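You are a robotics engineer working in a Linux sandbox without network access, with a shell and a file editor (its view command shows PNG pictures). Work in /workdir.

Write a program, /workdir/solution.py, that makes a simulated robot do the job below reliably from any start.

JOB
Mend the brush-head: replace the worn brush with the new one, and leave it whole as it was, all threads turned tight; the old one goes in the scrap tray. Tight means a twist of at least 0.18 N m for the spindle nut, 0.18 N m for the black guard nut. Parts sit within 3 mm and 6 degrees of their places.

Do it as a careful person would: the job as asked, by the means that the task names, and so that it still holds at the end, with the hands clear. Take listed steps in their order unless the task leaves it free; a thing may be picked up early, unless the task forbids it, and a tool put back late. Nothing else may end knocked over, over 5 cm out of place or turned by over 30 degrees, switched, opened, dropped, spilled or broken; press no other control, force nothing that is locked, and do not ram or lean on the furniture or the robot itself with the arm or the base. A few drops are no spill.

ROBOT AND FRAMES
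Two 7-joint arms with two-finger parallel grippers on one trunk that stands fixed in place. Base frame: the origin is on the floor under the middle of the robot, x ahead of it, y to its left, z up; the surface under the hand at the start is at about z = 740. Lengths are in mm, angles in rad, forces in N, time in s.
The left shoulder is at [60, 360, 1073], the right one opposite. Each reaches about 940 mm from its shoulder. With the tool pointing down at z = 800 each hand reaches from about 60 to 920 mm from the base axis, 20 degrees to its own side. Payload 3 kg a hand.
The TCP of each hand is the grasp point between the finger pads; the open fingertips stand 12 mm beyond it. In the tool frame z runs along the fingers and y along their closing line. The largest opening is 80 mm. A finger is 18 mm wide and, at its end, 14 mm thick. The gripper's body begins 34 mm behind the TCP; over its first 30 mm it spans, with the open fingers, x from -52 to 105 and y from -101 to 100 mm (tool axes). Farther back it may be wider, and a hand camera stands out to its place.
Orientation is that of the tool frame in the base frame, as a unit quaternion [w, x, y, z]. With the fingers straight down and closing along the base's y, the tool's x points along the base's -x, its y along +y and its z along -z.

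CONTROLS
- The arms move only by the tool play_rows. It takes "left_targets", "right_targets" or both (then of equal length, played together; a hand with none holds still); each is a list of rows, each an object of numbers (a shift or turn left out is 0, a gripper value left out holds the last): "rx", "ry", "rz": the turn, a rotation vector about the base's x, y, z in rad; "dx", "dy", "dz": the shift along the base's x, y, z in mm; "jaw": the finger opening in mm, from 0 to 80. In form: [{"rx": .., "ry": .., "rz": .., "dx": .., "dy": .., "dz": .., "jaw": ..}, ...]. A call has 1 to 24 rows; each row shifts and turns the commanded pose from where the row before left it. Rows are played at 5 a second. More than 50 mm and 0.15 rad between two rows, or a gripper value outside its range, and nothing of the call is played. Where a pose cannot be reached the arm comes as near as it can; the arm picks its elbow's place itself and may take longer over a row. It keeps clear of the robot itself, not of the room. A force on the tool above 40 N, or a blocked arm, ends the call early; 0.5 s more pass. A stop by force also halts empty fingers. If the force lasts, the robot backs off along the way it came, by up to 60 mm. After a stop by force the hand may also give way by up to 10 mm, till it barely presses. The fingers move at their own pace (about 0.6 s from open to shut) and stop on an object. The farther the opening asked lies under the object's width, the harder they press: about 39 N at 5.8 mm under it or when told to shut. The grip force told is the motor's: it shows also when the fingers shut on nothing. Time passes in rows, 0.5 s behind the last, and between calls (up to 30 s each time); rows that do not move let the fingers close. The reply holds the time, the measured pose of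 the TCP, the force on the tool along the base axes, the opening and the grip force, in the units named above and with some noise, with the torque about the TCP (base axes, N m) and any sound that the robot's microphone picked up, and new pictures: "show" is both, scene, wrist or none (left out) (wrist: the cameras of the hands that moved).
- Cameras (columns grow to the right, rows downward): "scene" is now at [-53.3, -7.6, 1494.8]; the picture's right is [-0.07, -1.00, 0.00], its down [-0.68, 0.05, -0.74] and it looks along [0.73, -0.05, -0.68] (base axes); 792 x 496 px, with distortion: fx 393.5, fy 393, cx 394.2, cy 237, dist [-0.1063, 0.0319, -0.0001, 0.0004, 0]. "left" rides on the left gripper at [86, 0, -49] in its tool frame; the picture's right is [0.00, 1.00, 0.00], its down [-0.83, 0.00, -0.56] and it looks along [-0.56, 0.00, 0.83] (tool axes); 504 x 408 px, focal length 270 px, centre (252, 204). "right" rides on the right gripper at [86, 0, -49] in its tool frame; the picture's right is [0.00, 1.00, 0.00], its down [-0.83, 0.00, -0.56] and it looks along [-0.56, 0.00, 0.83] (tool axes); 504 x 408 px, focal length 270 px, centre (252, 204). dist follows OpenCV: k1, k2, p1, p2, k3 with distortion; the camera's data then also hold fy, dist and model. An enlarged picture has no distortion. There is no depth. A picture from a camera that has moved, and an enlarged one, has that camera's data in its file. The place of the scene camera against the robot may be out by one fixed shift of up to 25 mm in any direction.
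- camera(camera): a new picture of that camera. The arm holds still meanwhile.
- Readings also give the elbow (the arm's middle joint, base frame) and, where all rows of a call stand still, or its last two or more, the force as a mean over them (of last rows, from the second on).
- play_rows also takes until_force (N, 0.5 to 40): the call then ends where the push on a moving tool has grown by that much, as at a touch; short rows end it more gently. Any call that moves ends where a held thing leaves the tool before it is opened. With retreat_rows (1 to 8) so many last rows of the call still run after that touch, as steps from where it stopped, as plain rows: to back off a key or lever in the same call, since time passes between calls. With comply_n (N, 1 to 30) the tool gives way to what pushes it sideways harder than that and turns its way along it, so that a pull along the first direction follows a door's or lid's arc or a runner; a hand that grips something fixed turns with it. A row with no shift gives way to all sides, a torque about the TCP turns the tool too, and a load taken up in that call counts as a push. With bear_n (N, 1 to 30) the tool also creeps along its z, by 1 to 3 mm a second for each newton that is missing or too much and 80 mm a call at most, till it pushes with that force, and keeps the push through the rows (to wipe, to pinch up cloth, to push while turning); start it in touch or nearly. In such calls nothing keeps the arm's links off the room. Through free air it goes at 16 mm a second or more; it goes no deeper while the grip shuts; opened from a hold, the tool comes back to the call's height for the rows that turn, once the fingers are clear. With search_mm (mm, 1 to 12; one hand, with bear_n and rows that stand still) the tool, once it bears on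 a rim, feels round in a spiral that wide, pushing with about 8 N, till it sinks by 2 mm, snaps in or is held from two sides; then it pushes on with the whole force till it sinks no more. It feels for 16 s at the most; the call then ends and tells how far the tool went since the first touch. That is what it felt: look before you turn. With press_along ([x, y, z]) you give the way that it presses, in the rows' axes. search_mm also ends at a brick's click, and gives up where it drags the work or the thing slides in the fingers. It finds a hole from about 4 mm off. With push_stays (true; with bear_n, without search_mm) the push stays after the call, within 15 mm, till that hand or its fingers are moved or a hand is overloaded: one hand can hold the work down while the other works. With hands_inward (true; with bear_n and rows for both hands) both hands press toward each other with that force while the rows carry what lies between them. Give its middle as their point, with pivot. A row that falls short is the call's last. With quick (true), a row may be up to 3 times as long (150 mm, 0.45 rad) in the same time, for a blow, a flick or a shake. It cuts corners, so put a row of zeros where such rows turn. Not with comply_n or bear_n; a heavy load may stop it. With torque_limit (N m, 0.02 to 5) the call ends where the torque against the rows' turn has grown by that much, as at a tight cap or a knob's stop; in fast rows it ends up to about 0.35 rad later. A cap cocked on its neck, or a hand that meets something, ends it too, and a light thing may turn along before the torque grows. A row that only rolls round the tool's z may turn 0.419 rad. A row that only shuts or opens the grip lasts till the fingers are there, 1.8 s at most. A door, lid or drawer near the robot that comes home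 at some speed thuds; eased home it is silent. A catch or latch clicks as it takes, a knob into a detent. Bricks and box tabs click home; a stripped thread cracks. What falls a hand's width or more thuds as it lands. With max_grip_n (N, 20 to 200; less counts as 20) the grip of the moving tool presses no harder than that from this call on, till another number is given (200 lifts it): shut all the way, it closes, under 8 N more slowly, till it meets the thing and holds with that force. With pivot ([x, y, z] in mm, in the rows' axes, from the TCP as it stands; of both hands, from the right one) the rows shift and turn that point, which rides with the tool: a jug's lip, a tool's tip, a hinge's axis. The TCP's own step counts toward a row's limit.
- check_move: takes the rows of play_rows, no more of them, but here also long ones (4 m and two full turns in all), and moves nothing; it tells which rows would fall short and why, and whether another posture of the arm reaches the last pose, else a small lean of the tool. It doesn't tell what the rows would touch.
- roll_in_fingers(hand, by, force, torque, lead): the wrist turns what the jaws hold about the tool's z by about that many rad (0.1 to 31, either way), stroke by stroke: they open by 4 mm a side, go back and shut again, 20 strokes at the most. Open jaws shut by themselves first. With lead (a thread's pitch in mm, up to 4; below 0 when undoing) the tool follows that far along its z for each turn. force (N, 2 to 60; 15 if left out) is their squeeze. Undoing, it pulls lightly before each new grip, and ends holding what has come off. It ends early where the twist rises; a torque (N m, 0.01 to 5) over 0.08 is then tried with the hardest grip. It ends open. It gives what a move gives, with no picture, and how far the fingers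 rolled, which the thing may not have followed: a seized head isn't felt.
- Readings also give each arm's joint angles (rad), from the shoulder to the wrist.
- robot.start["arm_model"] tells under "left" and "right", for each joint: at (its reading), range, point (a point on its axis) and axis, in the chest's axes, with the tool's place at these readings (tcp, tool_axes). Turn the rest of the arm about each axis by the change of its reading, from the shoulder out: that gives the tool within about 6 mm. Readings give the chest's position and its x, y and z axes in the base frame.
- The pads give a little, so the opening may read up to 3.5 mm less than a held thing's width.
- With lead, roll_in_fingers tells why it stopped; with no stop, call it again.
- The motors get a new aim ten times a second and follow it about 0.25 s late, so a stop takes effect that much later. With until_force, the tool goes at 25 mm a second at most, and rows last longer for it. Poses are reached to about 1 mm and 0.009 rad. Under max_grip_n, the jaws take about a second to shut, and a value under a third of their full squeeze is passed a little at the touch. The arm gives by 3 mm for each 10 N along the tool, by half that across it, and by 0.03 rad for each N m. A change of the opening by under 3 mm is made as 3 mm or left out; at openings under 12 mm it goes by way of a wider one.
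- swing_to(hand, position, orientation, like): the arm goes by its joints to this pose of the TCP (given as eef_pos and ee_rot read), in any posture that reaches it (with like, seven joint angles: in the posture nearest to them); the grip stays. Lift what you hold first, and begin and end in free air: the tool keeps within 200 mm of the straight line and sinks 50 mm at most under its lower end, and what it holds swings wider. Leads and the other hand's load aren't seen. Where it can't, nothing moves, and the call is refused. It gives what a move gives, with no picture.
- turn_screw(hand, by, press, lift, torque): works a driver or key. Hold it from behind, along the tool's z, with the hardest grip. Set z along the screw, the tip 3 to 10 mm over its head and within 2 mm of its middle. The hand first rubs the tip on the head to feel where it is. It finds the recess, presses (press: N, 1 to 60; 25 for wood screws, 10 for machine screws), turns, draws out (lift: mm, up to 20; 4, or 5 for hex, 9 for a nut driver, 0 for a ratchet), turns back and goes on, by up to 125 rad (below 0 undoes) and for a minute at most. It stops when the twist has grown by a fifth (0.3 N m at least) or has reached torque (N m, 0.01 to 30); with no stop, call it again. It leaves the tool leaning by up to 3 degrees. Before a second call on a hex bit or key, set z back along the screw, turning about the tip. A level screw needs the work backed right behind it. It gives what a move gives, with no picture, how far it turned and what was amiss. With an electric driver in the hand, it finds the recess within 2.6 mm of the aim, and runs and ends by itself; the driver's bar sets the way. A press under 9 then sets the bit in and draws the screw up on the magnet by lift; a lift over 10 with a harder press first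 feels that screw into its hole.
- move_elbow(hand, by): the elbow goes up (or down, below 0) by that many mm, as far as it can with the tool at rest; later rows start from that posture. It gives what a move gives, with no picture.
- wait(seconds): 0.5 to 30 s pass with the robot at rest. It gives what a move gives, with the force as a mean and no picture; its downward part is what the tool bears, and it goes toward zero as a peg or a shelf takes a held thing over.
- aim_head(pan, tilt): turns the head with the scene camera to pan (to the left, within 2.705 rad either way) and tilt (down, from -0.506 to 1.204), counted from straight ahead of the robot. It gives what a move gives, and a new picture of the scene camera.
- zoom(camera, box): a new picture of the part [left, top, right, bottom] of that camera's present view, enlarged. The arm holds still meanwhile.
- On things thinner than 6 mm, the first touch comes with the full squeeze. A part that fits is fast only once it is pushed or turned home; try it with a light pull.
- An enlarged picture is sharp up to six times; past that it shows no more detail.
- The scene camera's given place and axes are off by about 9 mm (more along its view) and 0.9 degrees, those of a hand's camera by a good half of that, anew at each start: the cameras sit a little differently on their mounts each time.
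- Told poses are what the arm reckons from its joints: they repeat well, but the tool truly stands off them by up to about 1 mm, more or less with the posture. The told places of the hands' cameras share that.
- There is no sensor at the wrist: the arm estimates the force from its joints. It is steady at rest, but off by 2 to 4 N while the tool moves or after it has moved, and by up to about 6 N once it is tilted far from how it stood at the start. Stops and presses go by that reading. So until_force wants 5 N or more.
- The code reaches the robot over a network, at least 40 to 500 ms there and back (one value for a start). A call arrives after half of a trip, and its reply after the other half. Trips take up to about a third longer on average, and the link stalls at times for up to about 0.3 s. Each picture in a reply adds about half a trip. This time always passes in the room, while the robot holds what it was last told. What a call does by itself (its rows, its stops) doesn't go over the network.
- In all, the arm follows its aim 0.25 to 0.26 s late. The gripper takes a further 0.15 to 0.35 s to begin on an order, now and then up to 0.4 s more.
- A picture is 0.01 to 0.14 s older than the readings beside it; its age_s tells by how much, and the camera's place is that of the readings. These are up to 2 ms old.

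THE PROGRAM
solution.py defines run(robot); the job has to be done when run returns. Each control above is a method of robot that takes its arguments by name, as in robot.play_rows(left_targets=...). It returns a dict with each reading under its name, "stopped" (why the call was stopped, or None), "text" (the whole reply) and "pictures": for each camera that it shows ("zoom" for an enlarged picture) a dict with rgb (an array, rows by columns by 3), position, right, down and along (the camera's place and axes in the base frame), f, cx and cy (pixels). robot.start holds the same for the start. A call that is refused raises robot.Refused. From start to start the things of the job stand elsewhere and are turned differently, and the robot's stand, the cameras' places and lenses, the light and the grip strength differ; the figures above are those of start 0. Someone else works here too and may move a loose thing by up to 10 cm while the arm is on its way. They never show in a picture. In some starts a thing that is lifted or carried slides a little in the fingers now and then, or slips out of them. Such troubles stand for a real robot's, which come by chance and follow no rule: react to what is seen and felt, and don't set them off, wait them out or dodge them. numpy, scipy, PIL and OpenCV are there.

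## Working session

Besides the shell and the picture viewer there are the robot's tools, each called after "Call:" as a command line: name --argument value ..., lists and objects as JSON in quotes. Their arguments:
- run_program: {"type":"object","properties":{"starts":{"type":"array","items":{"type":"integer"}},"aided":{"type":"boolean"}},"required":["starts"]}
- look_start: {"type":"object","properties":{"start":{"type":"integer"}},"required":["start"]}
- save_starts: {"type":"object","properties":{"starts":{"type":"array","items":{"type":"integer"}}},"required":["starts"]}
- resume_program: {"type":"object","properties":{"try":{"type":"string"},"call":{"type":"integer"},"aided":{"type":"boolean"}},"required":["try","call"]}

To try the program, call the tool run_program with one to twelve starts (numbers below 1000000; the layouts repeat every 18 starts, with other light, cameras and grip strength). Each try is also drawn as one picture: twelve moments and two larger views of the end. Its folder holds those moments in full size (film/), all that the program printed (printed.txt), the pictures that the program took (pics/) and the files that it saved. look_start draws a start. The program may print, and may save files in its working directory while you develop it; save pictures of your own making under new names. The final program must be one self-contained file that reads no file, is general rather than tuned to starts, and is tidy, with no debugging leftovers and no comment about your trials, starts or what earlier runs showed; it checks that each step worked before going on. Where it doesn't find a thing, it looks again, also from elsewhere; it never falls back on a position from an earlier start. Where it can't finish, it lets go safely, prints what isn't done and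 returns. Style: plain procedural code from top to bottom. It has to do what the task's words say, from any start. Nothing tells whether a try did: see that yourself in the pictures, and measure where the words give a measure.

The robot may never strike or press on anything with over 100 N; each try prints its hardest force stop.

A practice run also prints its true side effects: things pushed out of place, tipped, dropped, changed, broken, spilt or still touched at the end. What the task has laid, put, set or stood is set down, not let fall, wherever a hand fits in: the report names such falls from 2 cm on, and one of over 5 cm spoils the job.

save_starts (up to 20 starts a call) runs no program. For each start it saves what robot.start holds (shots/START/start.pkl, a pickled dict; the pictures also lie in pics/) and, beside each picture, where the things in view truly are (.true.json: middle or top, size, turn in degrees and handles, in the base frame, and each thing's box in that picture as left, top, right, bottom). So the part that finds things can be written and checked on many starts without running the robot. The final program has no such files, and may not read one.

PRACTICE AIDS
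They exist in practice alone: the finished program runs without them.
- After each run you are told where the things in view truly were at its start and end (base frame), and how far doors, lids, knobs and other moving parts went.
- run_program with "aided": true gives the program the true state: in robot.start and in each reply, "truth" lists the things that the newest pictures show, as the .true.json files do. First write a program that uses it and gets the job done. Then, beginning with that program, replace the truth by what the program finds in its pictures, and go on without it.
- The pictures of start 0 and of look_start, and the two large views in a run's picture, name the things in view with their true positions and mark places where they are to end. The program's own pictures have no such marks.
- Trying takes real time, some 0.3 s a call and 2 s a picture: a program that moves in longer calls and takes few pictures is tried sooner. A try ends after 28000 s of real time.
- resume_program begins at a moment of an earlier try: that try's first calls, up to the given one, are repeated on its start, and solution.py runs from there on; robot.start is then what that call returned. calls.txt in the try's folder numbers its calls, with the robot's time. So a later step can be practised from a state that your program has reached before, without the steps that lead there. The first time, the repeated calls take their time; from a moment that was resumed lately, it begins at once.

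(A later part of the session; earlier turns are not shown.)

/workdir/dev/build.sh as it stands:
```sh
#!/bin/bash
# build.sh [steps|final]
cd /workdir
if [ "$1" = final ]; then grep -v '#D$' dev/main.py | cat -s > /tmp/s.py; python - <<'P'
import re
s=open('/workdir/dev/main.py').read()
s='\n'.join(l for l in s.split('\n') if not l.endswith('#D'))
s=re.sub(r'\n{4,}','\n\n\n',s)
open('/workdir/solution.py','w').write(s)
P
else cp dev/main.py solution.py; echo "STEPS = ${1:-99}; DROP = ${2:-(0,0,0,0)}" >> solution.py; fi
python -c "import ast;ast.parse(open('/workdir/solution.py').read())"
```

```bash
cd /workdir; dev/build.sh 99; tail -2 solution.py; timeout 500 python dev/plan.py 2>&1 | tail -20
```

```text
    dbg("END"); open("log.txt", "w").write("\n".join(S.log) + "\n")  #D
STEPS = 99; DROP = (0,0,0,0)
0 l 8/ -90 r 8/  90 r 8/  90 r 8/  90 r 8/  90 r 8/ 180 r 8/ 170 | new l 8/-170 spa r 8/ 170 gre r 8/ 180 fla r 8/  90 spi r 8/  90 gua r 8/  90 rig r 8/  90 lef l 8/ -90 3.0
1 l 8/ -90 r 8/  90 l 8/ -90 l 8/ -90 l 8/ -90 l 8/-180 l 8/-180 | new l 8/-180 spa l 8/-180 gre l 8/-180 fla l 8/ -90 spi l 8/ -90 gua l 8/ -90 rig r 8/  90 lef l 8/ -90 2.7
2 l 8/ -90 r 8/  90 l 8/ -90 l 8/ -90 l 8/ -90 l 8/-180 l 8/-180 | new l 8/-160 spa l 8/-180 gre l 8/-180 fla l 8/ -90 spi l 8/ -90 gua l 8/ -90 rig r 8/  90 lef l 8/ -90 3.1
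3 l 8/ -90 r 8/  90 l 8/ -90 l 8/ -90 l 8/ -90 l 8/-180 l 8/-180 | new l 8/-170 spa l 8/-180 gre l 8/-180 fla l 8/ -90 spi l 8/ -90 gua l 8/ -90 rig r 8/  90 lef l 8/ -90 2.8
4 r 8/  90 r 8/  90 r 8/  90 r 8/  90 r 8/  90 r 8/ 180 r 8/ 170 | new l 8/-170 spa r 8/ 170 gre r 8/ 180 fla r 8/  90 spi r 8/  90 gua r 8/  90 rig r 8/  90 lef r 8/  90 2.9
5 l 8/ -90 r 8/  90 r 8/  90 r 8/  90 r 8/  90 r 8/ 180 r 8/ 180 | new l 8/-160 spa r 8/ 180 gre r 8/ 180 fla r 8/  90 spi r 8/  90 gua r 8/  90 rig r 8/  90 lef l 8/ -90 3.0
6 l 8/ -90 r 8/  90 r 8/  90 r 8/  90 r 8/  90 r 8/ 180 r 8/ 180 | new l 8/-160 spa r 8/ 180 gre r 8/ 180 fla r 8/  90 spi r 8/  90 gua r 8/  90 rig r 8/  90 lef l 8/ -90 2.9
7 l 8/ -90 r 8/  90 l 8/ -90 l 8/ -90 l 8/ -90 l 8/-180 l 8/-180 | new l 8/-150 spa l 8/-180 gre l 8/-180 fla l 8/ -90 spi l 8/ -90 gua l 8/ -90 rig r 8/  90 lef l 8/ -90 3.0
8 l 8/ -90 r 8/  90 r 8/  90 r 8/  90 r 8/  90 r 8/ 180 r 8/ 170 | new l 8/-170 spa r 8/ 170 gre r 8/ 180 fla r 8/  90 spi r 8/  90 gua r 8/  90 rig r 8/  90 lef l 8/ -90 3.0
9 l 8/ -90 r 8/  90 r 8/  90 r 8/  90 r 8/  90 r 8/ 180 r 8/ 180 | new l 8/-160 spa r 8/ 180 gre r 8/ 180 fla r 8/  90 spi r 8/  90 gua r 8/  90 rig r 8/  90 lef l 8/ -90 3.0
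10 l 8/ -90 r 8/  90 l 8/ -90 l 8/ -90 l 8/ -90 l 8/-180 l 8/-180 | new brush NONE spa l 8/-180 gre l 8/-180 fla l 8/ -90 spi l 8/ -90 gua l 8/ -90 rig r 8/  90 lef l 8/ -90 2.8
11 l 8/ -90 r 8/  90 l 8/ -90 l 8/ -90 l 8/ -90 l 8/-180 l 8/-180 | new l 8/-180 spa l 8/-180 gre l 8/-180 fla l 8/ -90 spi l 8/ -90 gua l 8/ -90 rig r 8/  90 lef l 8/ -90 2.7
12 l 8/ -90 l 8/ -90 l 8/ -90 l 8/ -90 l 8/ -90 l 8/-180 l 8/-180 | new l 8/-160 spa l 8/-180 gre l 8/-180 fla l 8/ -90 spi l 8/ -90 gua l 8/ -90 rig l 8/ -90 lef l 8/ -90 2.9
13 l 8/ -90 r 8/  90 l 8/ -90 l 8/ -90 l 8/ -90 l 8/-180 l 8/-180 | new brush NONE spa l 8/-180 gre l 8/-180 fla l 8/ -90 spi l 8/ -90 gua l 8/ -90 rig r 8/  90 lef l 8/ -90 2.8
14 l 8/ -90 r 8/  90 r 8/  90 r 8/  90 r 8/  90 r 8/ 180 r 8/ 170 | new brush NONE spa r 8/ 170 gre r 8/ 180 fla r 8/  90 spi r 8/  90 gua r 8/  90 rig r 8/  90 lef l 8/ -90 2.8
15 l 8/ -90 r 8/  90 l 8/ -90 l 8/ -90 l 8/ -90 l 8/-180 l 8/-180 | new l 8/-160 spa l 8/-180 gre l 8/-180 fla l 8/ -90 spi l 8/ -90 gua l 8/ -90 rig r 8/  90 lef l 8/ -90 2.9
16 l 8/ -90 r 8/  90 r 8/  90 r 8/  90 r 8/  90 r 8/ 180 r 8/ 180 | new l 8/-160 spa r 8/ 180 gre r 8/ 180 fla r 8/  90 spi r 8/  90 gua r 8/  90 rig r 8/  90 lef l 8/ -90 3.0
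17 l 8/ -90 r 8/  90 r 8/  90 r 8/  90 r 8/  90 r 8/ 180 r 8/ 170 | new brush NONE spa r 8/ 170 gre r 8/ 180 fla r 8/  90 spi r 8/  90 gua r 8/  90 rig r 8/  90 lef l 8/ -90 3.0
```

Call:
run_program --starts '[200,201,202,203,204,205,206,207,208,209,210,211]' --aided false

```text
start 200: the program ran to its end; ended at 1186 s after 638 calls; force stops 0; side effects: none; picture: runs/022_start200/film.png
truly, at the start (base frame, mm): new brush middle [630.0, 285.0, 766.0], turned 67.0 degrees; green brush middle [626.0, 10.0, 840.0], turned -89.0 degrees; steel flange middle [626.0, 10.0, 859.0], turned -89.0 degrees; brush guard middle [626.0, 10.0, 891.0], turned -89.0 degrees; black guard nut middle [624.0, 88.0, 897.0], turned -89.0 degrees; black guard nut middle [628.0, -68.0, 897.0], turned -89.0 degrees; worn brush middle [626.0, 10.0, 800.0], turned -89.0 degrees; scrap tray top [708.0, -268.0, 756.0], turned -89.0 degrees; scrap tray middle [708.0, -268.0, 764.0], turned -89.0 degrees
truly, at the end (base frame, mm): new brush middle [627.0, 10.0, 800.0], turned 48.0 degrees; green brush middle [626.0, 10.0, 840.0], turned -94.0 degrees; steel flange middle [626.0, 10.0, 859.0], turned -179.0 degrees; brush guard middle [627.0, 9.0, 891.0], turned -88.0 degrees; spindle nut middle [626.0, 10.0, 872.0], turned -31.0 degrees; black guard nut middle [624.0, 88.0, 897.0], turned 63.0 degrees; black guard nut middle [629.0, -68.0, 897.0], turned -109.0 degrees; worn brush middle [703.0, -265.0, 770.0], turned -110.0 degrees; scrap tray top [709.0, -268.0, 756.0], turned -89.0 degrees
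Setback: the spacer slipped out of the fingers.
Setback: the spindle nut has shifted in the fingers.
The brush-head is mended.

start 201: the program ran to its end; ended at 1172 s after 684 calls; force stops 0; side effects: none; picture: runs/022_start201/film.png
truly, at the start (base frame, mm): new brush middle [728.0, 309.0, 766.0], turned -54.0 degrees; green brush middle [721.0, 73.0, 840.0], turned -77.0 degrees; steel flange middle [721.0, 73.0, 859.0], turned -77.0 degrees; brush guard middle [721.0, 73.0, 891.0], turned -77.0 degrees; spindle nut middle [721.0, 73.0, 872.0], turned -77.0 degrees; black guard nut middle [703.0, 149.0, 897.0], turned -77.0 degrees; black guard nut middle [739.0, -3.0, 897.0], turned -77.0 degrees; worn brush middle [721.0, 73.0, 800.0], turned -77.0 degrees; scrap tray top [859.0, -182.0, 756.0], turned -77.0 degrees
truly, at the end (base frame, mm): new brush middle [722.0, 74.0, 800.0], turned -64.0 degrees; green brush middle [721.0, 74.0, 840.0], turned -79.0 degrees; steel flange middle [721.0, 74.0, 859.0], turned -74.0 degrees; brush guard middle [721.0, 75.0, 891.0], turned -77.0 degrees; spindle nut middle [722.0, 74.0, 872.0], turned 66.0 degrees; black guard nut middle [704.0, 150.0, 898.0], turned 152.0 degrees; black guard nut middle [740.0, -2.0, 897.0], turned -103.0 degrees; worn brush middle [853.0, -179.0, 770.0], turned -98.0 degrees; scrap tray top [859.0, -181.0, 756.0], turned -77.0 degrees
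Setback: the left nut does not go over its shaft.
The brush-head is mended.

start 202: the program ran to its end; ended at 1351 s after 658 calls; force stops 0; side effects: none; picture: runs/022_start202/film.png
truly, at the start (base frame, mm): new brush middle [762.0, 113.0, 766.0], turned 149.0 degrees; green brush middle [691.0, -112.0, 840.0], turned -100.0 degrees; steel flange middle [691.0, -112.0, 859.0], turned -100.0 degrees; brush guard middle [691.0, -112.0, 891.0], turned -100.0 degrees; spindle nut middle [691.0, -112.0, 872.0], turned -100.0 degrees; black guard nut middle [704.0, -35.0, 897.0], turned -100.0 degrees; black guard nut middle [678.0, -188.0, 897.0], turned -100.0 degrees; worn brush middle [691.0, -112.0, 800.0], turned -100.0 degrees; scrap tray top [718.0, -400.0, 756.0], turned -100.0 degrees
truly, at the end (base frame, mm): new brush middle [692.0, -110.0, 800.0], turned 138.0 degrees; green brush middle [691.0, -109.0, 840.0], turned -100.0 degrees; steel flange middle [692.0, -110.0, 859.0], turned -10.0 degrees; brush guard middle [692.0, -109.0, 891.0], turned -100.0 degrees; spindle nut middle [691.0, -110.0, 872.0], turned -20.0 degrees; black guard nut middle [704.0, -33.0, 897.0], turned -21.0 degrees; black guard nut middle [678.0, -187.0, 897.0], turned -120.0 degrees; worn brush middle [713.0, -393.0, 770.0], turned -121.0 degrees; scrap tray top [718.0, -399.0, 756.0], turned -100.0 degrees; scrap tray middle [718.0, -399.0, 764.0], turned -100.0 degrees
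Setback: the guard slipped out of the fingers.
Setback: the spacer slipped out of the fingers.
Setback: the flange slipped out of the fingers.
Setback: the guard slipped out of the fingers.
The brush-head is mended.

start 203: the program ran to its end; ended at 1044 s after 572 calls; force stops 0; side effects: none; picture: runs/022_start203/film.png
truly, at the start (base frame, mm): new brush middle [764.0, 274.0, 766.0], turned -69.0 degrees; green brush middle [663.0, -16.0, 840.0], turned -98.0 degrees; steel flange middle [663.0, -16.0, 859.0], turned -98.0 degrees; brush guard middle [663.0, -16.0, 891.0], turned -98.0 degrees; spindle nut middle [663.0, -16.0, 872.0], turned -98.0 degrees; black guard nut middle [674.0, 61.0, 897.0], turned -98.0 degrees; black guard nut middle [653.0, -93.0, 897.0], turned -98.0 degrees; worn brush middle [663.0, -16.0, 800.0], turned -98.0 degrees; scrap tray top [700.0, -304.0, 756.0], turned -98.0 degrees; polisher gearbox middle [663.0, -16.0, 826.0], turned -98.0 degrees; polisher kit board middle [668.0, -17.0, 751.0], turned -98.0 degrees
truly, at the end (base frame, mm): new brush middle [665.0, -19.0, 800.0], turned -88.0 degrees; green brush middle [665.0, -18.0, 840.0], turned -98.0 degrees; steel flange middle [666.0, -18.0, 859.0], turned -7.0 degrees; brush guard middle [666.0, -18.0, 891.0], turned -98.0 degrees; spindle nut middle [665.0, -18.0, 872.0], turned -20.0 degrees; black guard nut middle [675.0, 59.0, 897.0], turned 61.0 degrees; black guard nut middle [654.0, -95.0, 897.0], turned -32.0 degrees; worn brush middle [695.0, -298.0, 770.0], turned -113.0 degrees; scrap tray top [701.0, -305.0, 756.0], turned -98.0 degrees
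The brush-head is mended.

start 204: the program ran to its end; ended at 1373 s after 752 calls; force stops 0; side effects: none; picture: runs/022_start204/film.png
truly, at the start (base frame, mm): new brush middle [756.0, 295.0, 766.0], turned -142.0 degrees; green brush middle [686.0, -15.0, 840.0], turned -97.0 degrees; steel flange middle [686.0, -15.0, 859.0], turned -97.0 degrees; brush guard middle [686.0, -15.0, 891.0], turned -97.0 degrees; spindle nut middle [686.0, -15.0, 872.0], turned -97.0 degrees; black guard nut middle [695.0, 62.0, 897.0], turned -97.0 degrees; black guard nut middle [676.0, -93.0, 897.0], turned -97.0 degrees; worn brush middle [686.0, -15.0, 800.0], turned -97.0 degrees; scrap tray top [726.0, -302.0, 756.0], turned -97.0 degrees; polisher gearbox middle [686.0, -15.0, 826.0], turned -97.0 degrees; polisher kit board middle [691.0, -16.0, 751.0], turned -97.0 degrees
truly, at the end (base frame, mm): new brush middle [686.0, -14.0, 800.0], turned -162.0 degrees; green brush middle [686.0, -14.0, 840.0], turned -97.0 degrees; steel flange middle [686.0, -14.0, 859.0], turned -29.0 degrees; brush guard middle [686.0, -14.0, 891.0], turned -98.0 degrees; black guard nut middle [695.0, 63.0, 897.0], turned 66.0 degrees; black guard nut middle [676.0, -92.0, 897.0], turned -96.0 degrees; worn brush middle [721.0, -296.0, 770.0], turned -115.0 degrees; scrap tray top [727.0, -301.0, 756.0], turned -97.0 degrees
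Setback: the right nut slipped out of the fingers.
Setback: the flange slipped out of the fingers.
Setback: the guard slipped out of the fingers.
The brush-head is mended.

start 205: the program ran to its end; ended at 1448 s after 857 calls; force stops 0; side effects: none; picture: runs/022_start205/film.png
truly, at the start (base frame, mm): new brush middle [651.0, 370.0, 766.0], turned -140.0 degrees; green brush middle [625.0, 72.0, 840.0], turned -90.0 degrees; steel flange middle [625.0, 72.0, 859.0], turned -90.0 degrees; brush guard middle [625.0, 72.0, 891.0], turned -90.0 degrees; black guard nut middle [626.0, 150.0, 897.0], turned -90.0 degrees; black guard nut middle [625.0, -6.0, 897.0], turned -90.0 degrees; worn brush middle [625.0, 72.0, 800.0], turned -90.0 degrees; scrap tray top [699.0, -208.0, 756.0], turned -90.0 degrees; scrap tray middle [699.0, -208.0, 764.0], turned -90.0 degrees
truly, at the end (base frame, mm): new brush middle [627.0, 71.0, 800.0], turned -171.0 degrees; green brush middle [627.0, 71.0, 840.0], turned -90.0 degrees; steel flange middle [628.0, 71.0, 859.0], turned 177.0 degrees; brush guard middle [627.0, 71.0, 891.0], turned -91.0 degrees; black guard nut middle [627.0, 149.0, 897.0], turned 63.0 degrees; black guard nut middle [627.0, -7.0, 897.0], turned 158.0 degrees; worn brush middle [694.0, -204.0, 770.0], turned -104.0 degrees; scrap tray top [700.0, -209.0, 756.0], turned -90.0 degrees
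Setback: the spindle nut has shifted in the fingers.
Setback: the spindle nut does not go over its shaft.
Setback: the right nut does not go over its shaft.
Setback: the right nut has shifted in the fingers.
The brush-head is mended.

start 206: the program ran to its end; ended at 1172 s after 690 calls; force stops 0; side effects: none; picture: runs/022_start206/film.png
truly, at the start (base frame, mm): new brush middle [663.0, 134.0, 766.0], turned -122.0 degrees; green brush middle [631.0, -67.0, 840.0], turned -94.0 degrees; steel flange middle [631.0, -67.0, 859.0], turned -94.0 degrees; brush guard middle [631.0, -67.0, 891.0], turned -94.0 degrees; spindle nut middle [631.0, -67.0, 872.0], turned -94.0 degrees; black guard nut middle [636.0, 11.0, 897.0], turned -94.0 degrees; black guard nut middle [626.0, -145.0, 897.0], turned -94.0 degrees; worn brush middle [631.0, -67.0, 800.0], turned -94.0 degrees; scrap tray top [687.0, -351.0, 756.0], turned -94.0 degrees; scrap tray middle [687.0, -351.0, 764.0], turned -94.0 degrees; polisher gearbox middle [631.0, -67.0, 826.0], turned -94.0 degrees; brush-head leaflet middle [905.0, 156.0, 873.0], turned -94.0 degrees; polisher kit board middle [636.0, -67.0, 751.0], turned -94.0 degrees
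truly, at the end (base frame, mm): new brush middle [632.0, -66.0, 800.0], turned -132.0 degrees; green brush middle [632.0, -66.0, 840.0], turned -95.0 degrees; steel flange middle [632.0, -65.0, 859.0], turned -4.0 degrees; brush guard middle [632.0, -66.0, 891.0], turned -94.0 degrees; spindle nut middle [632.0, -66.0, 872.0], turned -20.0 degrees; black guard nut middle [637.0, 12.0, 897.0], turned 24.0 degrees; black guard nut middle [627.0, -144.0, 897.0], turned -82.0 degrees; worn brush middle [683.0, -345.0, 770.0], turned -117.0 degrees; scrap tray top [688.0, -351.0, 756.0], turned -94.0 degrees; scrap tray middle [688.0, -351.0, 764.0], turned -94.0 degrees
Setback: the right nut does not go over its shaft.
The brush-head is mended.

start 207: the program ran to its end; ended at 1018 s after 566 calls; force stops 0; side effects: none; picture: runs/022_start207/film.png
truly, at the start (base frame, mm): new brush middle [739.0, 243.0, 766.0], turned 119.0 degrees; green brush middle [668.0, -17.0, 840.0], turned -96.0 degrees; steel flange middle [668.0, -17.0, 859.0], turned -96.0 degrees; brush guard middle [668.0, -17.0, 891.0], turned -96.0 degrees; spindle nut middle [668.0, -17.0, 872.0], turned -96.0 degrees; black guard nut middle [675.0, 61.0, 897.0], turned -95.0 degrees; black guard nut middle [660.0, -94.0, 897.0], turned -95.0 degrees; worn brush middle [668.0, -17.0, 800.0], turned -96.0 degrees; scrap tray top [715.0, -303.0, 756.0], turned -96.0 degrees; scrap tray middle [715.0, -303.0, 764.0], turned -96.0 degrees; polisher gearbox middle [668.0, -17.0, 826.0], turned -96.0 degrees; polisher kit board middle [673.0, -17.0, 751.0], turned -96.0 degrees
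truly, at the end (base frame, mm): new brush middle [669.0, -16.0, 800.0], turned 100.0 degrees; green brush middle [668.0, -16.0, 840.0], turned -94.0 degrees; steel flange middle [668.0, -16.0, 859.0], turned -4.0 degrees; brush guard middle [668.0, -17.0, 891.0], turned -96.0 degrees; spindle nut middle [668.0, -16.0, 872.0], turned -20.0 degrees; black guard nut middle [676.0, 61.0, 897.0], turned 63.0 degrees; black guard nut middle [661.0, -94.0, 897.0], turned -23.0 degrees; worn brush middle [705.0, -297.0, 770.0], turned -113.0 degrees; scrap tray top [716.0, -302.0, 756.0], turned -96.0 degrees
The brush-head is mended.

start 208: the program ran to its end; ended at 1155 s after 600 calls; force stops 0; side effects: none; picture: runs/022_start208/film.png
truly, at the start (base frame, mm): new brush middle [742.0, 249.0, 766.0], turned -85.0 degrees; green brush middle [684.0, 65.0, 840.0], turned -83.0 degrees; steel flange middle [684.0, 65.0, 859.0], turned -83.0 degrees; brush guard middle [684.0, 65.0, 891.0], turned -83.0 degrees; spindle nut middle [684.0, 65.0, 872.0], turned -83.0 degrees; black guard nut middle [675.0, 143.0, 897.0], turned -83.0 degrees; black guard nut middle [693.0, -12.0, 897.0], turned -83.0 degrees; worn brush middle [684.0, 65.0, 800.0], turned -83.0 degrees; scrap tray top [792.0, -204.0, 756.0], turned -83.0 degrees; polisher gearbox middle [684.0, 65.0, 826.0], turned -83.0 degrees; polisher kit board middle [689.0, 66.0, 751.0], turned -83.0 degrees; scrap tray middle [792.0, -204.0, 764.0], turned -83.0 degrees
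truly, at the end (base frame, mm): new brush middle [684.0, 67.0, 800.0], turned -155.0 degrees; green brush middle [685.0, 67.0, 840.0], turned -83.0 degrees; steel flange middle [685.0, 66.0, 859.0], turned -173.0 degrees; brush guard middle [685.0, 66.0, 891.0], turned -83.0 degrees; black guard nut middle [675.0, 144.0, 897.0], turned 68.0 degrees; black guard nut middle [694.0, -11.0, 897.0], turned -106.0 degrees; worn brush middle [787.0, -199.0, 770.0], turned -106.0 degrees; scrap tray top [792.0, -203.0, 756.0], turned -83.0 degrees
The brush-head is mended.

start 209: the program ran to its end; ended at 1338 s after 652 calls; force stops 0; side effects: none; picture: runs/022_start209/film.png
truly, at the start (base frame, mm): new brush middle [758.0, 249.0, 766.0], turned -128.0 degrees; green brush middle [782.0, 45.0, 840.0], turned -78.0 degrees; steel flange middle [782.0, 45.0, 859.0], turned -78.0 degrees; brush guard middle [782.0, 45.0, 891.0], turned -78.0 degrees; spindle nut middle [782.0, 45.0, 872.0], turned -78.0 degrees; black guard nut middle [766.0, 121.0, 897.0], turned -78.0 degrees; black guard nut middle [799.0, -31.0, 897.0], turned -78.0 degrees; worn brush middle [782.0, 45.0, 800.0], turned -78.0 degrees; scrap tray top [916.0, -212.0, 756.0], turned -78.0 degrees
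truly, at the end (base frame, mm): new brush middle [783.0, 44.0, 800.0], turned -125.0 degrees; green brush middle [782.0, 45.0, 840.0], turned -78.0 degrees; steel flange middle [782.0, 45.0, 859.0], turned -167.0 degrees; brush guard middle [782.0, 44.0, 891.0], turned -78.0 degrees; black guard nut middle [765.0, 121.0, 897.0], turned 64.0 degrees; black guard nut middle [799.0, -32.0, 897.0], turned 16.0 degrees; worn brush middle [910.0, -209.0, 770.0], turned -108.0 degrees; scrap tray top [916.0, -212.0, 756.0], turned -78.0 degrees
The brush-head is mended.

start 210: the program ran to its end; ended at 1031 s after 573 calls; force stops 0; side effects: none; picture: runs/022_start210/film.png
truly, at the start (base frame, mm): new brush middle [667.0, 386.0, 766.0], turned -147.0 degrees; green brush middle [704.0, 89.0, 840.0], turned -78.0 degrees; steel flange middle [704.0, 89.0, 859.0], turned -78.0 degrees; brush guard middle [704.0, 89.0, 891.0], turned -78.0 degrees; black guard nut middle [689.0, 165.0, 897.0], turned -78.0 degrees; black guard nut middle [720.0, 12.0, 897.0], turned -78.0 degrees; worn brush middle [704.0, 89.0, 800.0], turned -78.0 degrees; scrap tray top [835.0, -170.0, 756.0], turned -78.0 degrees; scrap tray middle [835.0, -170.0, 764.0], turned -78.0 degrees; polisher gearbox middle [704.0, 89.0, 826.0], turned -78.0 degrees; polisher kit board middle [709.0, 90.0, 751.0], turned -78.0 degrees; brush-head leaflet middle [910.0, 377.0, 873.0], turned -78.0 degrees
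truly, at the end (base frame, mm): new brush middle [704.0, 91.0, 800.0], turned -167.0 degrees; green brush middle [704.0, 91.0, 840.0], turned -79.0 degrees; steel flange middle [704.0, 91.0, 859.0], turned -168.0 degrees; brush guard middle [704.0, 91.0, 891.0], turned -79.0 degrees; black guard nut middle [689.0, 167.0, 897.0], turned 62.0 degrees; black guard nut middle [720.0, 14.0, 897.0], turned 57.0 degrees; worn brush middle [829.0, -165.0, 770.0], turned -104.0 degrees; scrap tray top [835.0, -169.0, 756.0], turned -78.0 degrees
The brush-head is mended.

start 211: the program ran to its end; ended at 1106 s after 594 calls; force stops 0; side effects: none; picture: runs/022_start211/film.png
truly, at the start (base frame, mm): new brush middle [715.0, 243.0, 766.0], turned 99.0 degrees; green brush middle [720.0, 75.0, 840.0], turned -83.0 degrees; steel flange middle [720.0, 75.0, 859.0], turned -83.0 degrees; brush guard middle [720.0, 75.0, 891.0], turned -83.0 degrees; spindle nut middle [720.0, 75.0, 872.0], turned -83.0 degrees; black guard nut middle [711.0, 152.0, 897.0], turned -83.0 degrees; black guard nut middle [729.0, -3.0, 897.0], turned -83.0 degrees; worn brush middle [720.0, 75.0, 800.0], turned -83.0 degrees; scrap tray top [827.0, -195.0, 756.0], turned -83.0 degrees; scrap tray middle [827.0, -195.0, 764.0], turned -83.0 degrees
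truly, at the end (base frame, mm): new brush middle [719.0, 75.0, 800.0], turned 78.0 degrees; green brush middle [720.0, 75.0, 840.0], turned -84.0 degrees; steel flange middle [720.0, 75.0, 859.0], turned -173.0 degrees; brush guard middle [719.0, 75.0, 891.0], turned -84.0 degrees; spindle nut middle [720.0, 74.0, 872.0], turned 64.0 degrees; black guard nut middle [710.0, 152.0, 897.0], turned 65.0 degrees; black guard nut middle [729.0, -3.0, 897.0], turned -111.0 degrees; worn brush middle [821.0, -191.0, 770.0], turned -105.0 degrees; scrap tray top [827.0, -195.0, 756.0], turned -83.0 degrees
The brush-head is mended.
```

```bash
cd /workdir; cat dev/lg.sh; grep -n "=====\|SETBACK" runs/022_start201/log.txt | tail -8; awk '/===== put_on left nut/{f=1} f' runs/022_start201/log.txt | grep '^#' | cut -c1-190
```

```text
#!/bin/bash
# lg.sh run_dir_suffix [pattern-to-exclude]
grep '^#' /workdir/runs/$1/log.txt | grep -Ev "${2:- (tint|rough|pair|CAL|tray|refresh|pull|twist|gripped|in hand|insert|stop after) }" | sed -E 's/array//g; s/np.float64//g; s/\. / /g; s/\.,/,/g; s/\.\]/]/g; s/  +/ /g; s/\[ /[/g; s/^# //' | cut -c1-${3:-260}
341:# [554|311] ===== put_on spacer
360:# [579|328] ===== put_on green brush
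379:# [602|344] ===== put_on flange
413:# [658|377] ===== put_on spindle nut
482:# [778|439] ===== put_on guard
504:# [804|459] ===== put_on right nut
572:# [927|519] ===== put_on left nut
690:# [1031|601] SETBACK the left nut does not go over its shaft
# [927|519] ===== put_on left nut
# [933|521] best of 27 0 left [-129.98 -206.52   14.  ] [-77.   0.  -0.] room 8.0 merit 6.4
# [937|524] spot left nut 0.66 [-0.19  0.76  0.  ] [-130.76 -206.53   14.  ] 0.0  [490.94 154.08 753.34]
# [948|531] in hand left nut 0.63 [ 0.15 -0.03  0.  ] 25.4  [491.2 154.4 754.2]
# [952|533] refresh left [0.25 0.07 0.   0.1 ] [0.2 0.2]
# [952|533] in hand left nut 0.6 [-0.01 -0.19  0.  ] 25.4  [704.1 151.2 950.1]
# [957|536] insert left nut 0 6 [ 0.15 -0.04  4.76] [ 2.3 -2.3  0.8]
# [958|537] insert left nut 0 9 [ 0.25 -0.04  4.66] [ 1.3 -2.2  1.1]
# [963|540] insert left nut 1.4 6 [0.55 0.36 4.76] [ 1.7  1.4 -0.3]
# [964|541] insert left nut 1.4 9 [0.65 0.36 4.76] [-1.8  1.1  0.8]
# [967|544] insert left nut 1.4 6 [0.55 0.86 4.96] [ 2.3 -2.3 -0.8]
# [968|545] insert left nut 1.4 9 [0.95 0.76 4.86] [ 0.1 -1.1 -0.6]
# [971|548] insert left nut 1.4 6 [0.45 1.46 4.56] [ 2.   0.1 -0.2]
# [973|549] insert left nut 1.4 9 [0.45 1.46 4.56] [ 2.5 -0.6 -0.3]
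# [976|552] insert left nut 1.4 6 [-2.45  1.16  7.66] [1.5 0.3 0.2]
# [977|553] insert left nut 1.4 9 [-0.35  1.26  4.66] [ 5.1 -0.3  0.7]
# [980|556] insert left nut 1.4 6 [-1.85 -2.04  7.66] [1.3 0.5 0.3]
# [981|557] insert left nut 1.4 9 [-1.55 -1.94  7.66] [ 1.8  0.4 -0.2]
# [984|560] insert left nut 1.4 6 [-0.25 -0.44  6.66] [ 0.8  0.3 -0.5]
# [986|561] insert left nut 1.4 9 [ 0.05 -0.34  6.56] [0.3 0.7 0. ]
# [989|564] insert left nut 2.8 6 [ 3.05 -1.44  7.66] [ 1.4  1.5 -0.7]
# [990|565] insert left nut 2.8 9 [ 3.05 -1.04  7.66] [ 1.3  1.5 -0.6]
# [993|568] insert left nut 2.8 6 [2.55 1.86 7.66] [1.1 1.1 0.6]
# [994|569] insert left nut 2.8 9 [2.45 1.96 7.76] [1.2 1.4 0.2]
# [998|572] insert left nut 2.8 6 [-0.05  1.76  4.36] [1.7 1.  1. ]
# [999|573] insert left nut 2.8 9 [-0.05  1.76  4.36] [1.8 1.2 0.5]
# [1003|576] insert left nut 2.8 6 [-0.15  2.86  4.56] [ 2.4  1.2 -0.2]
# [1005|577] insert left nut 2.8 9 [-0.05  2.96  4.56] [ 2.   1.  -0.7]
# [1008|580] insert left nut 2.8 6 [-0.65  2.36  4.46] [ 5.9  0.8 -0.5]
# [1009|581] insert left nut 2.8 9 [-0.55  2.26  4.56] [ 6.4  0.3 -0.7]
# [1012|584] insert left nut 2.8 6 [-4.45 -0.34  7.36] [ 2.6  0.2 -0.7]
# [1014|585] insert left nut 2.8 9 [-4.15 -0.54  7.26] [ 2.   0.  -0.6]
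# [1016|588] insert left nut 2.8 6 [-2.25 -1.14  7.46] [ 1.2  0.  -0.2]
# [1018|589] insert left nut 2.8 9 [-2.05 -1.24  7.46] [ 1.2 -0.3 -0.3]
# [1021|592] insert left nut 2.8 6 [-1.45 -2.94  7.46] [1.2 0.  0.2]
# [1022|593] insert left nut 2.8 9 [-1.35 -2.94  7.46] [ 1.1 -0.1  0.1]
# [1025|596] insert left nut 2.8 6 [ 0.55 -2.94  7.36] [ 0.8 -0.4  0.6]
# [1027|597] insert left nut 2.8 9 [ 0.85 -2.54  7.36] [ 0.8  0.  -0.4]
# [1030|600] insert left nut 2.8 6 [ 2.45 -1.44  7.26] [ 0.5  0.2 -0.6]
# [1031|601] insert left nut 2.8 9 [ 2.55 -1.44  7.26] [ 0.8  0.4 -0.8]
# [1031|601] SETBACK the left nut does not go over its shaft
# [1031|602] best of 27 0 left [-130. -205.   14.] [-77.  -0.   0.] room 8.0 merit 8.0
# [1035|604] elbow [ 0.91  0.71 -0.72  1.64  0.53  1.    1.27] [ 0.62  0.55 -0.36  1.66  0.23  0.97  0.08] None
# [1042|608] set down left nut [ 0.14 -0.07  3.96] 
# [1045|611] spot left nut 0.66 [-0.41  3.36  0.  ] [-133.36 -204.61   14.  ] 0.0  [492.35 156.83 753.34]
# [1051|614] suspects left nut [array([-133., -211.,   22.]), array([-335., -132.,   22.])] 
# [1057|622] FIT left nut 0.48 [-132.9 -204.4    7.6] tilt 3.0 [(39, 1), (9, 171), (0, 86), (39, 3), (10, 172), (39, 3), (9, 174), (39, 2), (9, 169)] True [492.7 156.5 747. ] 
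# [1057|623] best of 27 0 left [-133.07 -204.08   14.  ] [-77.   0.  -0.] room 8.0 merit 6.4
# [1068|626] spot left nut 0.67 [ 0.05 -0.47  0.  ] [-132.61 -204.15   14.  ] 0.0  [492.98 156.2  753.34]
# [1079|633] in hand left nut 0.66 [ 0.92 -0.13  0.  ] 25.4  [492.6 156.4 753.2]
# [1083|635] refresh left [ 0.07 -0.61  0.   -0.07] [0.2 0.2]
# [1083|635] in hand left nut 0.64 [1.01 0.   0.  ] 25.4  [703.3 151.  949.5]
# [1088|638] insert left nut 0 6 [-0.97 -0.09  0.26] [1.4 0.5 0.8]
# [1101|645] pull 0.10000000000002274 [ 3.4 -1.  -8.1]
# [1159|670] stop after 5.52701264553991
# [1160|671] twist 0.31 
# [1160|672] twist 0.29 
# [1161|673] twist 0.3 
# [1162|674] twist 0.37 
# [1163|675] twist 0.24 
# [1163|676] twist 0.26 
# [1164|677] twist 0.32 
# [1165|678] twist 0.39 
# [1166|679] twist 0.3 
# [1166|680] twist 0.37 
# [1166|680] tight after 5.52701264553991
# [1169|683] seated left nut 0.77 [ 0.03 -0.09  0.  ] 
# [1172|684] END
```

```bash
cd /workdir; tail -62 runs/022_start201/log.txt | sed -E 's/\. / /g; s/  +/ /g; s/\[ /[/g' | cut -c1-300
```

```text
[1087.7|638] l n=6 {'until_force': 6} at [-78.14 -0.96 170.26] e=[-0.97 -0.09 4.26] yaw=72 lean=0 eR=[-5 6 4.] F=[1.4 0.5 0.8] Tz=0.27 w=25.4 g=32.9 q=[0.85 0.68 -0.65 1.67 0.49 0.97 1.29] stopped in row 6 (left hand): the force on the tool changed by as much as was asked; the commanded pose now li 
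# [1088|638] insert left nut 0 6 [-0.97 -0.09 0.26] [1.4 0.5 0.8]
[1088.4|639] l n=1 at [-78.23 -0.94 170.26] e=[0 0.1 1 ] yaw=72 lean=0 eR=[-0 3 0.] F=[-1.3 -0.8 3.1] Tz=0.25 w=25.4 g=32.9 q=[0.85 0.68 -0.64 1.67 0.49 0.96 1.29] 
[1091.4|640] l n=12 {'torque_limit': 0.35} at [-78.38 -0.69 169.26] e=[0.2 0.3 0.71] yaw=-198 lean=0 eR=[3 -0 -4.] F=[0.9 0.3 2.7] Tz=0.25 w=25.4 g=33.0 q=[0.14 0.58 0.2 1.69 -0.14 0.88 -3.06] 
[1092.8|641] l n=1 at [-78.65 -0.94 167.86] e=[-0.1 0.5 -0.69] yaw=-198 lean=0 eR=[3 -0 -4.] F=[2 0.4 0.2] Tz=0.25 w=34.6 g=0.1 q=[0.14 0.58 0.2 1.69 -0.14 0.88 -3.06] 
[1096.2|642] l n=14 at [-78.09 -0.35 168.56] e=[0.6 0.1 -0.69] yaw=72 lean=0 eR=[7 -6 4.] F=[1.7 0.7 0.7] Tz=0.26 w=34.6 g=0.0 q=[0.84 0.67 -0.62 1.67 0.46 0.94 1.31] 
[1097.2|643] l n=1 {'max_grip_n': 40} at [-78.31 -0.4 168.46] e=[0.5 0.3 -0.79] yaw=72 lean=0 eR=[7 -6 4.] F=[1.7 0.6 0.7] Tz=0.28 w=25.4 g=33.1 q=[0.84 0.67 -0.62 1.67 0.46 0.94 1.31] 
[1100.6|644] l n=12 {'torque_limit': 0.35} at [-78.4 -0.79 167.46] e=[0.1 0.3 -0.34] yaw=-198 lean=0 eR=[8 3 -0.] F=[1.2 -0.8 0 ] Tz=0.32 w=25.4 g=32.8 q=[0.14 0.58 0.2 1.69 -0.15 0.89 -3.05] 
[1101.4|645] l n=1 at [-78.43 -0.89 167.56] e=[0 0.3 -4.74] yaw=-198 lean=0 eR=[8 3 -0.] F=[3.4 -1 -8.1] Tz=0.29 w=25.4 g=32.8 q=[0.14 0.58 0.2 1.69 -0.15 0.89 -3.05] 
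# [1101|645] pull 0.10000000000002274 [3.4 -1 -8.1]
[1102.2|646] l n=1 at [-78.43 -0.89 167.56] e=[0 0.3 -0.24] yaw=-198 lean=0 eR=[8 3 -0.] F=[-0.1 0.2 0 ] Tz=0.28 w=25.4 g=33.0 q=[0.14 0.58 0.2 1.69 -0.15 0.89 -3.05] 
[1103.7|647] l n=1 at [-78.43 -0.89 167.56] e=[0 0.3 -0.24] yaw=-198 lean=0 eR=[8 3 -0.] F=[1 -0.3 -0.2] Tz=0.3 w=34.6 g=0.0 q=[0.14 0.58 0.2 1.69 -0.15 0.89 -3.05] 
[1107.0|648] l n=14 at [-78.43 -0.48 168.26] e=[0.4 0.4 -0.24] yaw=72 lean=0 eR=[2 -3 4.] F=[1.1 0.8 -0.9] Tz=0.22 w=34.6 g=0.1 q=[0.82 0.67 -0.6 1.67 0.45 0.94 1.31] 
[1108.2|649] l n=1 {'max_grip_n': 40} at [-78.65 -0.53 168.16] e=[0.3 0.6 -0.34] yaw=72 lean=0 eR=[2 -3 1.] F=[0.3 1.3 -0.9] Tz=0.29 w=25.4 g=32.9 q=[0.82 0.67 -0.6 1.67 0.45 0.94 1.31] 
[1111.2|650] l n=12 {'torque_limit': 0.35} at [-78.33 -0.91 167.66] e=[0 0.2 -0.09] yaw=-198 lean=0 eR=[3 2 -8.] F=[2.2 0.3 2.4] Tz=0.29 w=25.4 g=32.6 q=[0.14 0.58 0.2 1.69 -0.15 0.88 -3.06] 
[1112.7|651] l n=1 at [-78.31 -0.82 167.66] e=[0.1 0.2 -0.09] yaw=-198 lean=0 eR=[3 2 4.] F=[2.3 0.3 0.3] Tz=0.3 w=34.6 g=0.1 q=[0.14 0.58 0.2 1.69 -0.15 0.88 -3.05] 
[1116.1|652] l n=14 at [-78.36 -0.6 167.46] e=[0.3 0.3 -0.29] yaw=72 lean=0 eR=[2 -7 -2.] F=[1.1 0 0.7] Tz=0.29 w=34.6 g=0.1 q=[0.8 0.66 -0.58 1.68 0.43 0.93 1.32] 
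[1117.3|653] l n=1 {'max_grip_n': 40} at [-78.6 -0.33 166.66] e=[0.5 0.6 -1.09] yaw=72 lean=0 eR=[2 -7 -2.] F=[1.2 0 0.6] Tz=0.29 w=25.4 g=33.1 q=[0.8 0.66 -0.58 1.68 0.43 0.93 1.32] 
[1120.3|654] l n=12 {'torque_limit': 0.35} at [-78.43 -0.89 165.96] e=[0 0.3 -1.04] yaw=-198 lean=0 eR=[5 2 -4.] F=[1.1 0.1 -0.1] Tz=0.21 w=25.4 g=33.1 q=[0.12 0.58 0.23 1.69 -0.17 0.88 -3.04] 
[1121.5|655] l n=1 at [-78.33 -0.91 165.96] e=[0 0.2 -1.04] yaw=-198 lean=0 eR=[5 2 -4.] F=[1 0.7 -0.3] Tz=0.23 w=34.6 g=0.0 q=[0.12 0.58 0.23 1.69 -0.17 0.88 -3.04] 
[1124.9|656] l n=14 at [-78.41 -0.38 165.56] e=[0.5 0.4 -1.44] yaw=72 lean=0 eR=[0 -4 1.] F=[1.4 1.7 -0.2] Tz=0.16 w=34.6 g=0.1 q=[0.8 0.66 -0.58 1.68 0.44 0.93 1.31] 
[1126.1|657] l n=1 {'max_grip_n': 40} at [-78.34 -0.5 165.56] e=[0.4 0.3 -1.44] yaw=72 lean=0 eR=[0 -4 1.] F=[0.9 1.7 -0.3] Tz=0.18 w=25.4 g=33.7 q=[0.8 0.66 -0.58 1.68 0.44 0.93 1.31] 
[1130.2|658] l n=12 {'torque_limit': 0.35} at [-78.36 -0.6 164.86] e=[0.3 0.3 -1.39] yaw=-198 lean=0 eR=[5 2 -2.] F=[3.6 0.9 0.3] Tz=0.28 w=25.4 g=33.1 q=[0.1 0.59 0.25 1.69 -0.18 0.88 -3.03] 
[1131.7|659] l n=1 at [-78.26 -0.62 164.86] e=[0.3 0.2 -1.39] yaw=-198 lean=0 eR=[5 2 -0.] F=[3.6 0.6 0.1] Tz=0.28 w=34.6 g=0.1 q=[0.1 0.59 0.25 1.69 -0.18 0.88 -3.03] 
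[1135.1|660] l n=14 at [-78.65 -0.94 164.76] e=[-0.1 0.5 -1.49] yaw=72 lean=0 eR=[5 -8 -0.] F=[1.3 0.1 1.5] Tz=0.24 w=34.6 g=0.1 q=[0.79 0.66 -0.56 1.68 0.42 0.92 1.32] 
[1136.3|661] l n=1 {'max_grip_n': 40} at [-78.53 -0.87 164.76] e=[0 0.4 -1.49] yaw=72 lean=0 eR=[5 -8 -3.] F=[1.6 -0.1 1.6] Tz=0.25 w=25.4 g=32.7 q=[0.79 0.66 -0.56 1.68 0.42 0.92 1.32] 
[1139.3|662] l n=12 {'torque_limit': 0.35} at [-78.38 -1.11 163.86] e=[-0.2 0.2 -1.64] yaw=-198 lean=0 eR=[8 5 -4.] F=[0.2 0.7 2.1] Tz=0.24 w=25.4 g=32.8 q=[0.08 0.59 0.27 1.69 -0.2 0.89 -3.02] 
[1140.5|663] l n=1 at [-78.43 -0.48 163.26] e=[0.4 0.4 -2.24] yaw=-198 lean=0 eR=[6 6 -4.] F=[0.2 0.5 0.1] Tz=0.21 w=34.6 g=0.1 q=[0.08 0.6 0.27 1.68 -0.2 0.89 -3.03] 
[1143.9|664] l n=14 at [-78.11 -0.86 163.56] e=[0.1 0 -1.94] yaw=72 lean=0 eR=[2 -7 -2.] F=[1.7 0.8 0.1] Tz=0.26 w=34.6 g=0.0 q=[0.76 0.65 -0.53 1.68 0.39 0.91 1.34] 
[1145.1|665] l n=1 {'max_grip_n': 40} at [-79.42 -0.75 163.46] e=[-0.1 1.3 -2.04] yaw=72 lean=0 eR=[2 -7 -2.] F=[2.2 1.2 0 ] Tz=0.34 w=25.4 g=33.1 q=[0.76 0.65 -0.53 1.69 0.39 0.91 1.33] 
[1148.0|666] l n=12 {'torque_limit': 0.35} at [-78.45 -0.99 163.36] e=[-0.1 0.3 -1.39] yaw=-198 lean=0 eR=[1 0 -2.] F=[1.9 1.1 3.4] Tz=0.19 w=25.4 g=33.1 q=[0.07 0.59 0.28 1.69 -0.2 0.88 -3.02] 
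[1149.2|667] l n=1 at [-78.79 -0.7 163.36] e=[0.1 0.7 -1.39] yaw=-198 lean=0 eR=[1 0 -2.] F=[2.2 2 3.5] Tz=0.14 w=34.3 g=0.0 q=[0.07 0.59 0.28 1.69 -0.2 0.88 -3.02] 
[1152.7|668] l n=14 at [-78.24 -0.52 163.46] e=[0.4 0.2 -1.29] yaw=72 lean=0 eR=[6 -5 -3.] F=[0.9 -0.1 3 ] Tz=0.19 w=34.6 g=0.9 q=[0.75 0.65 -0.52 1.68 0.39 0.91 1.34] 
[1153.9|669] l n=1 {'max_grip_n': 40} at [-78.6 -0.75 163.36] e=[0.1 0.5 -1.39] yaw=72 lean=0 eR=[6 -2 1.] F=[0.4 0.6 3.4] Tz=0.21 w=25.4 g=33.1 q=[0.75 0.65 -0.52 1.68 0.38 0.92 1.34] 
[1158.7|670] l n=32 {'torque_limit': 0.35} at [-78.16 -0.64 163.36] e=[0.3 0.1 -0.64] yaw=-198 lean=0 eR=[-9 4 2976.] F=[1.4 0.9 1.6] Tz=0.26 w=25.4 g=32.7 q=[0.49 0.59 -0.2 1.69 0.15 0.88 -0.25] stopped in row 13 (left hand): the torque grew by the amount asked; the commanded pose is now the measur
# [1159|670] stop after 5.52701264553991
[1159.5|671] l n=1 at [-78.16 -0.64 163.36] e=[0 0 0.] yaw=-30 lean=0 eR=[0 0 5.] F=[2 0.8 1 ] Tz=0.31 w=25.4 g=33.0 q=[0.49 0.59 -0.2 1.69 0.14 0.88 -0.28] 
# [1160|671] twist 0.31 
[1160.2|672] l n=1 at [-78.16 -0.64 163.36] e=[0 0 0.] yaw=-32 lean=0 eR=[0 0 4.] F=[1.5 1 0.7] Tz=0.29 w=25.4 g=32.9 q=[0.48 0.59 -0.19 1.69 0.14 0.88 -0.32] 
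# [1160|672] twist 0.29 
[1161.0|673] l n=1 at [-78.16 -0.64 163.36] e=[0 0 0.] yaw=-34 lean=0 eR=[0 0 4.] F=[0.8 0.8 0.5] Tz=0.3 w=25.4 g=33.3 q=[0.47 0.59 -0.18 1.69 0.13 0.88 -0.36] 
# [1161|673] twist 0.3 
[1161.8|674] l n=1 at [-78.16 -0.64 163.36] e=[0 0 0.] yaw=-37 lean=0 eR=[0 0 6.] F=[0.7 0.8 0.5] Tz=0.37 w=25.4 g=33.0 q=[0.47 0.58 -0.17 1.69 0.13 0.88 -0.4 ] 
# [1162|674] twist 0.37 
[1162.6|675] l n=1 at [-78.16 -0.64 163.36] e=[0 0 0.] yaw=-39 lean=0 eR=[0 0 6.] F=[1.1 0.9 1.4] Tz=0.24 w=25.4 g=33.2 q=[0.46 0.58 -0.17 1.69 0.12 0.88 -0.43] 
# [1163|675] twist 0.24 
[1163.4|676] l n=1 at [-78.16 -0.64 163.36] e=[0 0 0.] yaw=-41 lean=0 eR=[0 0 8.] F=[1.5 1.5 1.2] Tz=0.26 w=25.4 g=33.1 q=[0.45 0.58 -0.16 1.69 0.11 0.88 -0.47] 
# [1163|676] twist 0.26 
[1164.2|677] l n=1 at [-78.16 -0.64 163.36] e=[0 0 0.] yaw=-44 lean=0 eR=[0 0 5.] F=[1.5 1 1.1] Tz=0.32 w=25.4 g=32.9 q=[0.45 0.58 -0.15 1.69 0.11 0.88 -0.5 ] 
# [1164|677] twist 0.32 
[1165.0|678] l n=1 at [-78.16 -0.64 163.36] e=[0 0 0.] yaw=-46 lean=0 eR=[0 0 8.] F=[1.7 0.2 0.6] Tz=0.39 w=25.4 g=33.3 q=[0.44 0.58 -0.14 1.69 0.1 0.88 -0.54] 
# [1165|678] twist 0.39 
[1165.8|679] l n=1 at [-78.16 -0.64 163.36] e=[0 0 0.] yaw=-48 lean=0 eR=[0 0 7.] F=[2.8 0.4 -0.5] Tz=0.3 w=25.4 g=32.6 q=[0.43 0.58 -0.14 1.69 0.1 0.88 -0.58] 
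# [1166|679] twist 0.3 
[1166.5|680] l n=1 at [-78.16 -0.64 163.36] e=[0 0 0.] yaw=-50 lean=0 eR=[0 0 7.] F=[1.7 1.8 1.1] Tz=0.37 w=25.4 g=32.8 q=[0.43 0.58 -0.13 1.69 0.09 0.88 -0.61] 
# [1166|680] twist 0.37 
# [1166|680] tight after 5.52701264553991
[1167.7|681] l n=1 at [-78.16 -0.64 163.36] e=[0 0 0.] yaw=-50 lean=0 eR=[0 0 5.] F=[1.8 1.4 1 ] Tz=0.34 w=34.6 g=0.0 q=[0.43 0.58 -0.13 1.69 0.09 0.88 -0.61] 
[1168.9|682] l n=3 at [-78.19 -0.74 207.96] e=[-0.1 0 -0.4] yaw=-50 lean=0 eR=[0 0 5.] F=[0.7 0.9 0.1] Tz=0.31 w=34.6 g=0.0 q=[0.43 0.52 -0.13 1.67 0.08 0.96 -0.61] 
# [1169|683] seated left nut 0.77 [0.03 -0.09 0 ] 
[1171.8|684] l n=11 at [-448.69 -173.37 359.56] e=[-0.2 0.4 -1.1] yaw=0 lean=0 eR=[-2 2 8.] F=[0.8 1.1 -0.5] Tz=0.25 w=34.6 g=0.0 q=[0.15 -0.5 -0.38 2.46 -0.19 1.16 -0.1 ] 
# [1172|684] END
```

```bash
cd /workdir; for d in runs/022_start2*; do echo $d; grep -E "^# .*(twist|tight after|stop after)" $d/log.txt | awk '{ if ($3=="twist") printf "%s ", $4; else if ($3=="stop") printf "(stop %.2f) ", $5; else printf "=> tight %.2f\n", $5}'; done
```

```text
runs/022_start200
(stop 6.04) 0.31 0.34 0.35 0.41 => tight 6.04
(stop 6.05) 0.46 0.58 0.61 => tight 6.05
(stop 6.05) 0.57 0.57 0.39 => tight 6.05
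runs/022_start201
(stop 6.05) 0.53 0.71 0.71 => tight 6.05
(stop 6.04) 0.34 0.39 0.51 => tight 6.04
(stop 5.53) 0.31 0.29 0.3 0.37 0.24 0.26 0.32 0.39 0.3 0.37 => tight 5.53
runs/022_start202
(stop 6.04) 0.39 0.33 0.42 => tight 6.04
(stop 6.05) 0.56 0.45 0.48 => tight 6.05
(stop 6.06) 0.51 0.6 0.5 => tight 6.06
runs/022_start203
(stop 6.06) 0.5 0.49 0.42 => tight 6.06
(stop 4.45) -0.08 -0.09 -0.14 (stop 6.03) 0.22 0.27 0.38 0.37 0.39 => tight 6.03
(stop 6.06) 0.49 0.35 0.5 => tight 6.06
runs/022_start204
(stop 6.05) 0.29 0.35 0.55 => tight 6.05
(stop 6.06) 0.37 0.49 0.46 => tight 6.06
(stop 6.04) 0.39 0.55 0.58 => tight 6.04
runs/022_start205
(stop 5.84) 0.07 -0.12 -0.08 (stop 6.04) 0.3 0.3 0.14 0.28 0.44 0.4 => tight 6.04
(stop 5.78) 0.03 0.01 0.13 (stop 6.01) 0.1 -0.08 0.1 (stop 6.03) 0.53 0.42 0.57 => tight 6.03
(stop 3.79) -0.18 -0.31 -0.3 (stop 6.03) 0.32 0.04 0.35 0.38 0.36 => tight 6.03
runs/022_start206
(stop 0.23) 0.07 0.07 0.05 (stop 1.73) -0.02 -0.02 0.01 (stop 6.01) 0.26 0.38 0.33 0.39 => tight 6.01
(stop 6.19) 0.28 0.33 0.13 0.34 0.35 0.41 => tight 6.19
(stop 6.08) 0.03 0.03 0.21 (stop 6.13) 0.44 0.54 0.36 => tight 6.13
runs/022_start207
(stop 6.06) 0.45 0.56 0.5 => tight 6.06
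(stop 6.05) 0.41 0.48 0.5 => tight 6.05
(stop 5.95) -0.01 0.0 0.06 (stop 6.02) 0.29 0.46 0.52 => tight 6.02
runs/022_start208
(stop 6.04) 0.14 0.19 0.34 0.33 0.54 => tight 6.04
(stop 6.04) 0.41 0.26 0.46 => tight 6.04
(stop 6.05) 0.37 0.26 0.29 0.53 => tight 6.05
runs/022_start209
(stop 6.05) 0.36 0.37 0.4 => tight 6.05
(stop 3.96) 0.14 0.15 0.13 0.03 (stop 6.08) 0.58 0.59 0.58 => tight 6.08
(stop 6.04) 0.23 0.38 0.43 0.15 0.44 0.39 0.29 => tight 6.04
runs/022_start210
(stop 1.71) 0.01 -0.05 0.01 (stop 6.05) 0.35 0.36 0.56 => tight 6.05
(stop 6.03) 0.06 0.09 0.22 0.23 0.25 0.33 0.33 0.45 => tight 6.03
(stop 6.08) 0.53 0.45 0.35 => tight 6.08
runs/022_start211
(stop 6.05) 0.18 0.24 0.49 0.6 => tight 6.05
(stop 5.39) 0.06 0.11 0.08 (stop 6.04) 0.69 0.72 0.68 => tight 6.04
(stop 6.07) 0.62 0.7 0.63 => tight 6.07
```

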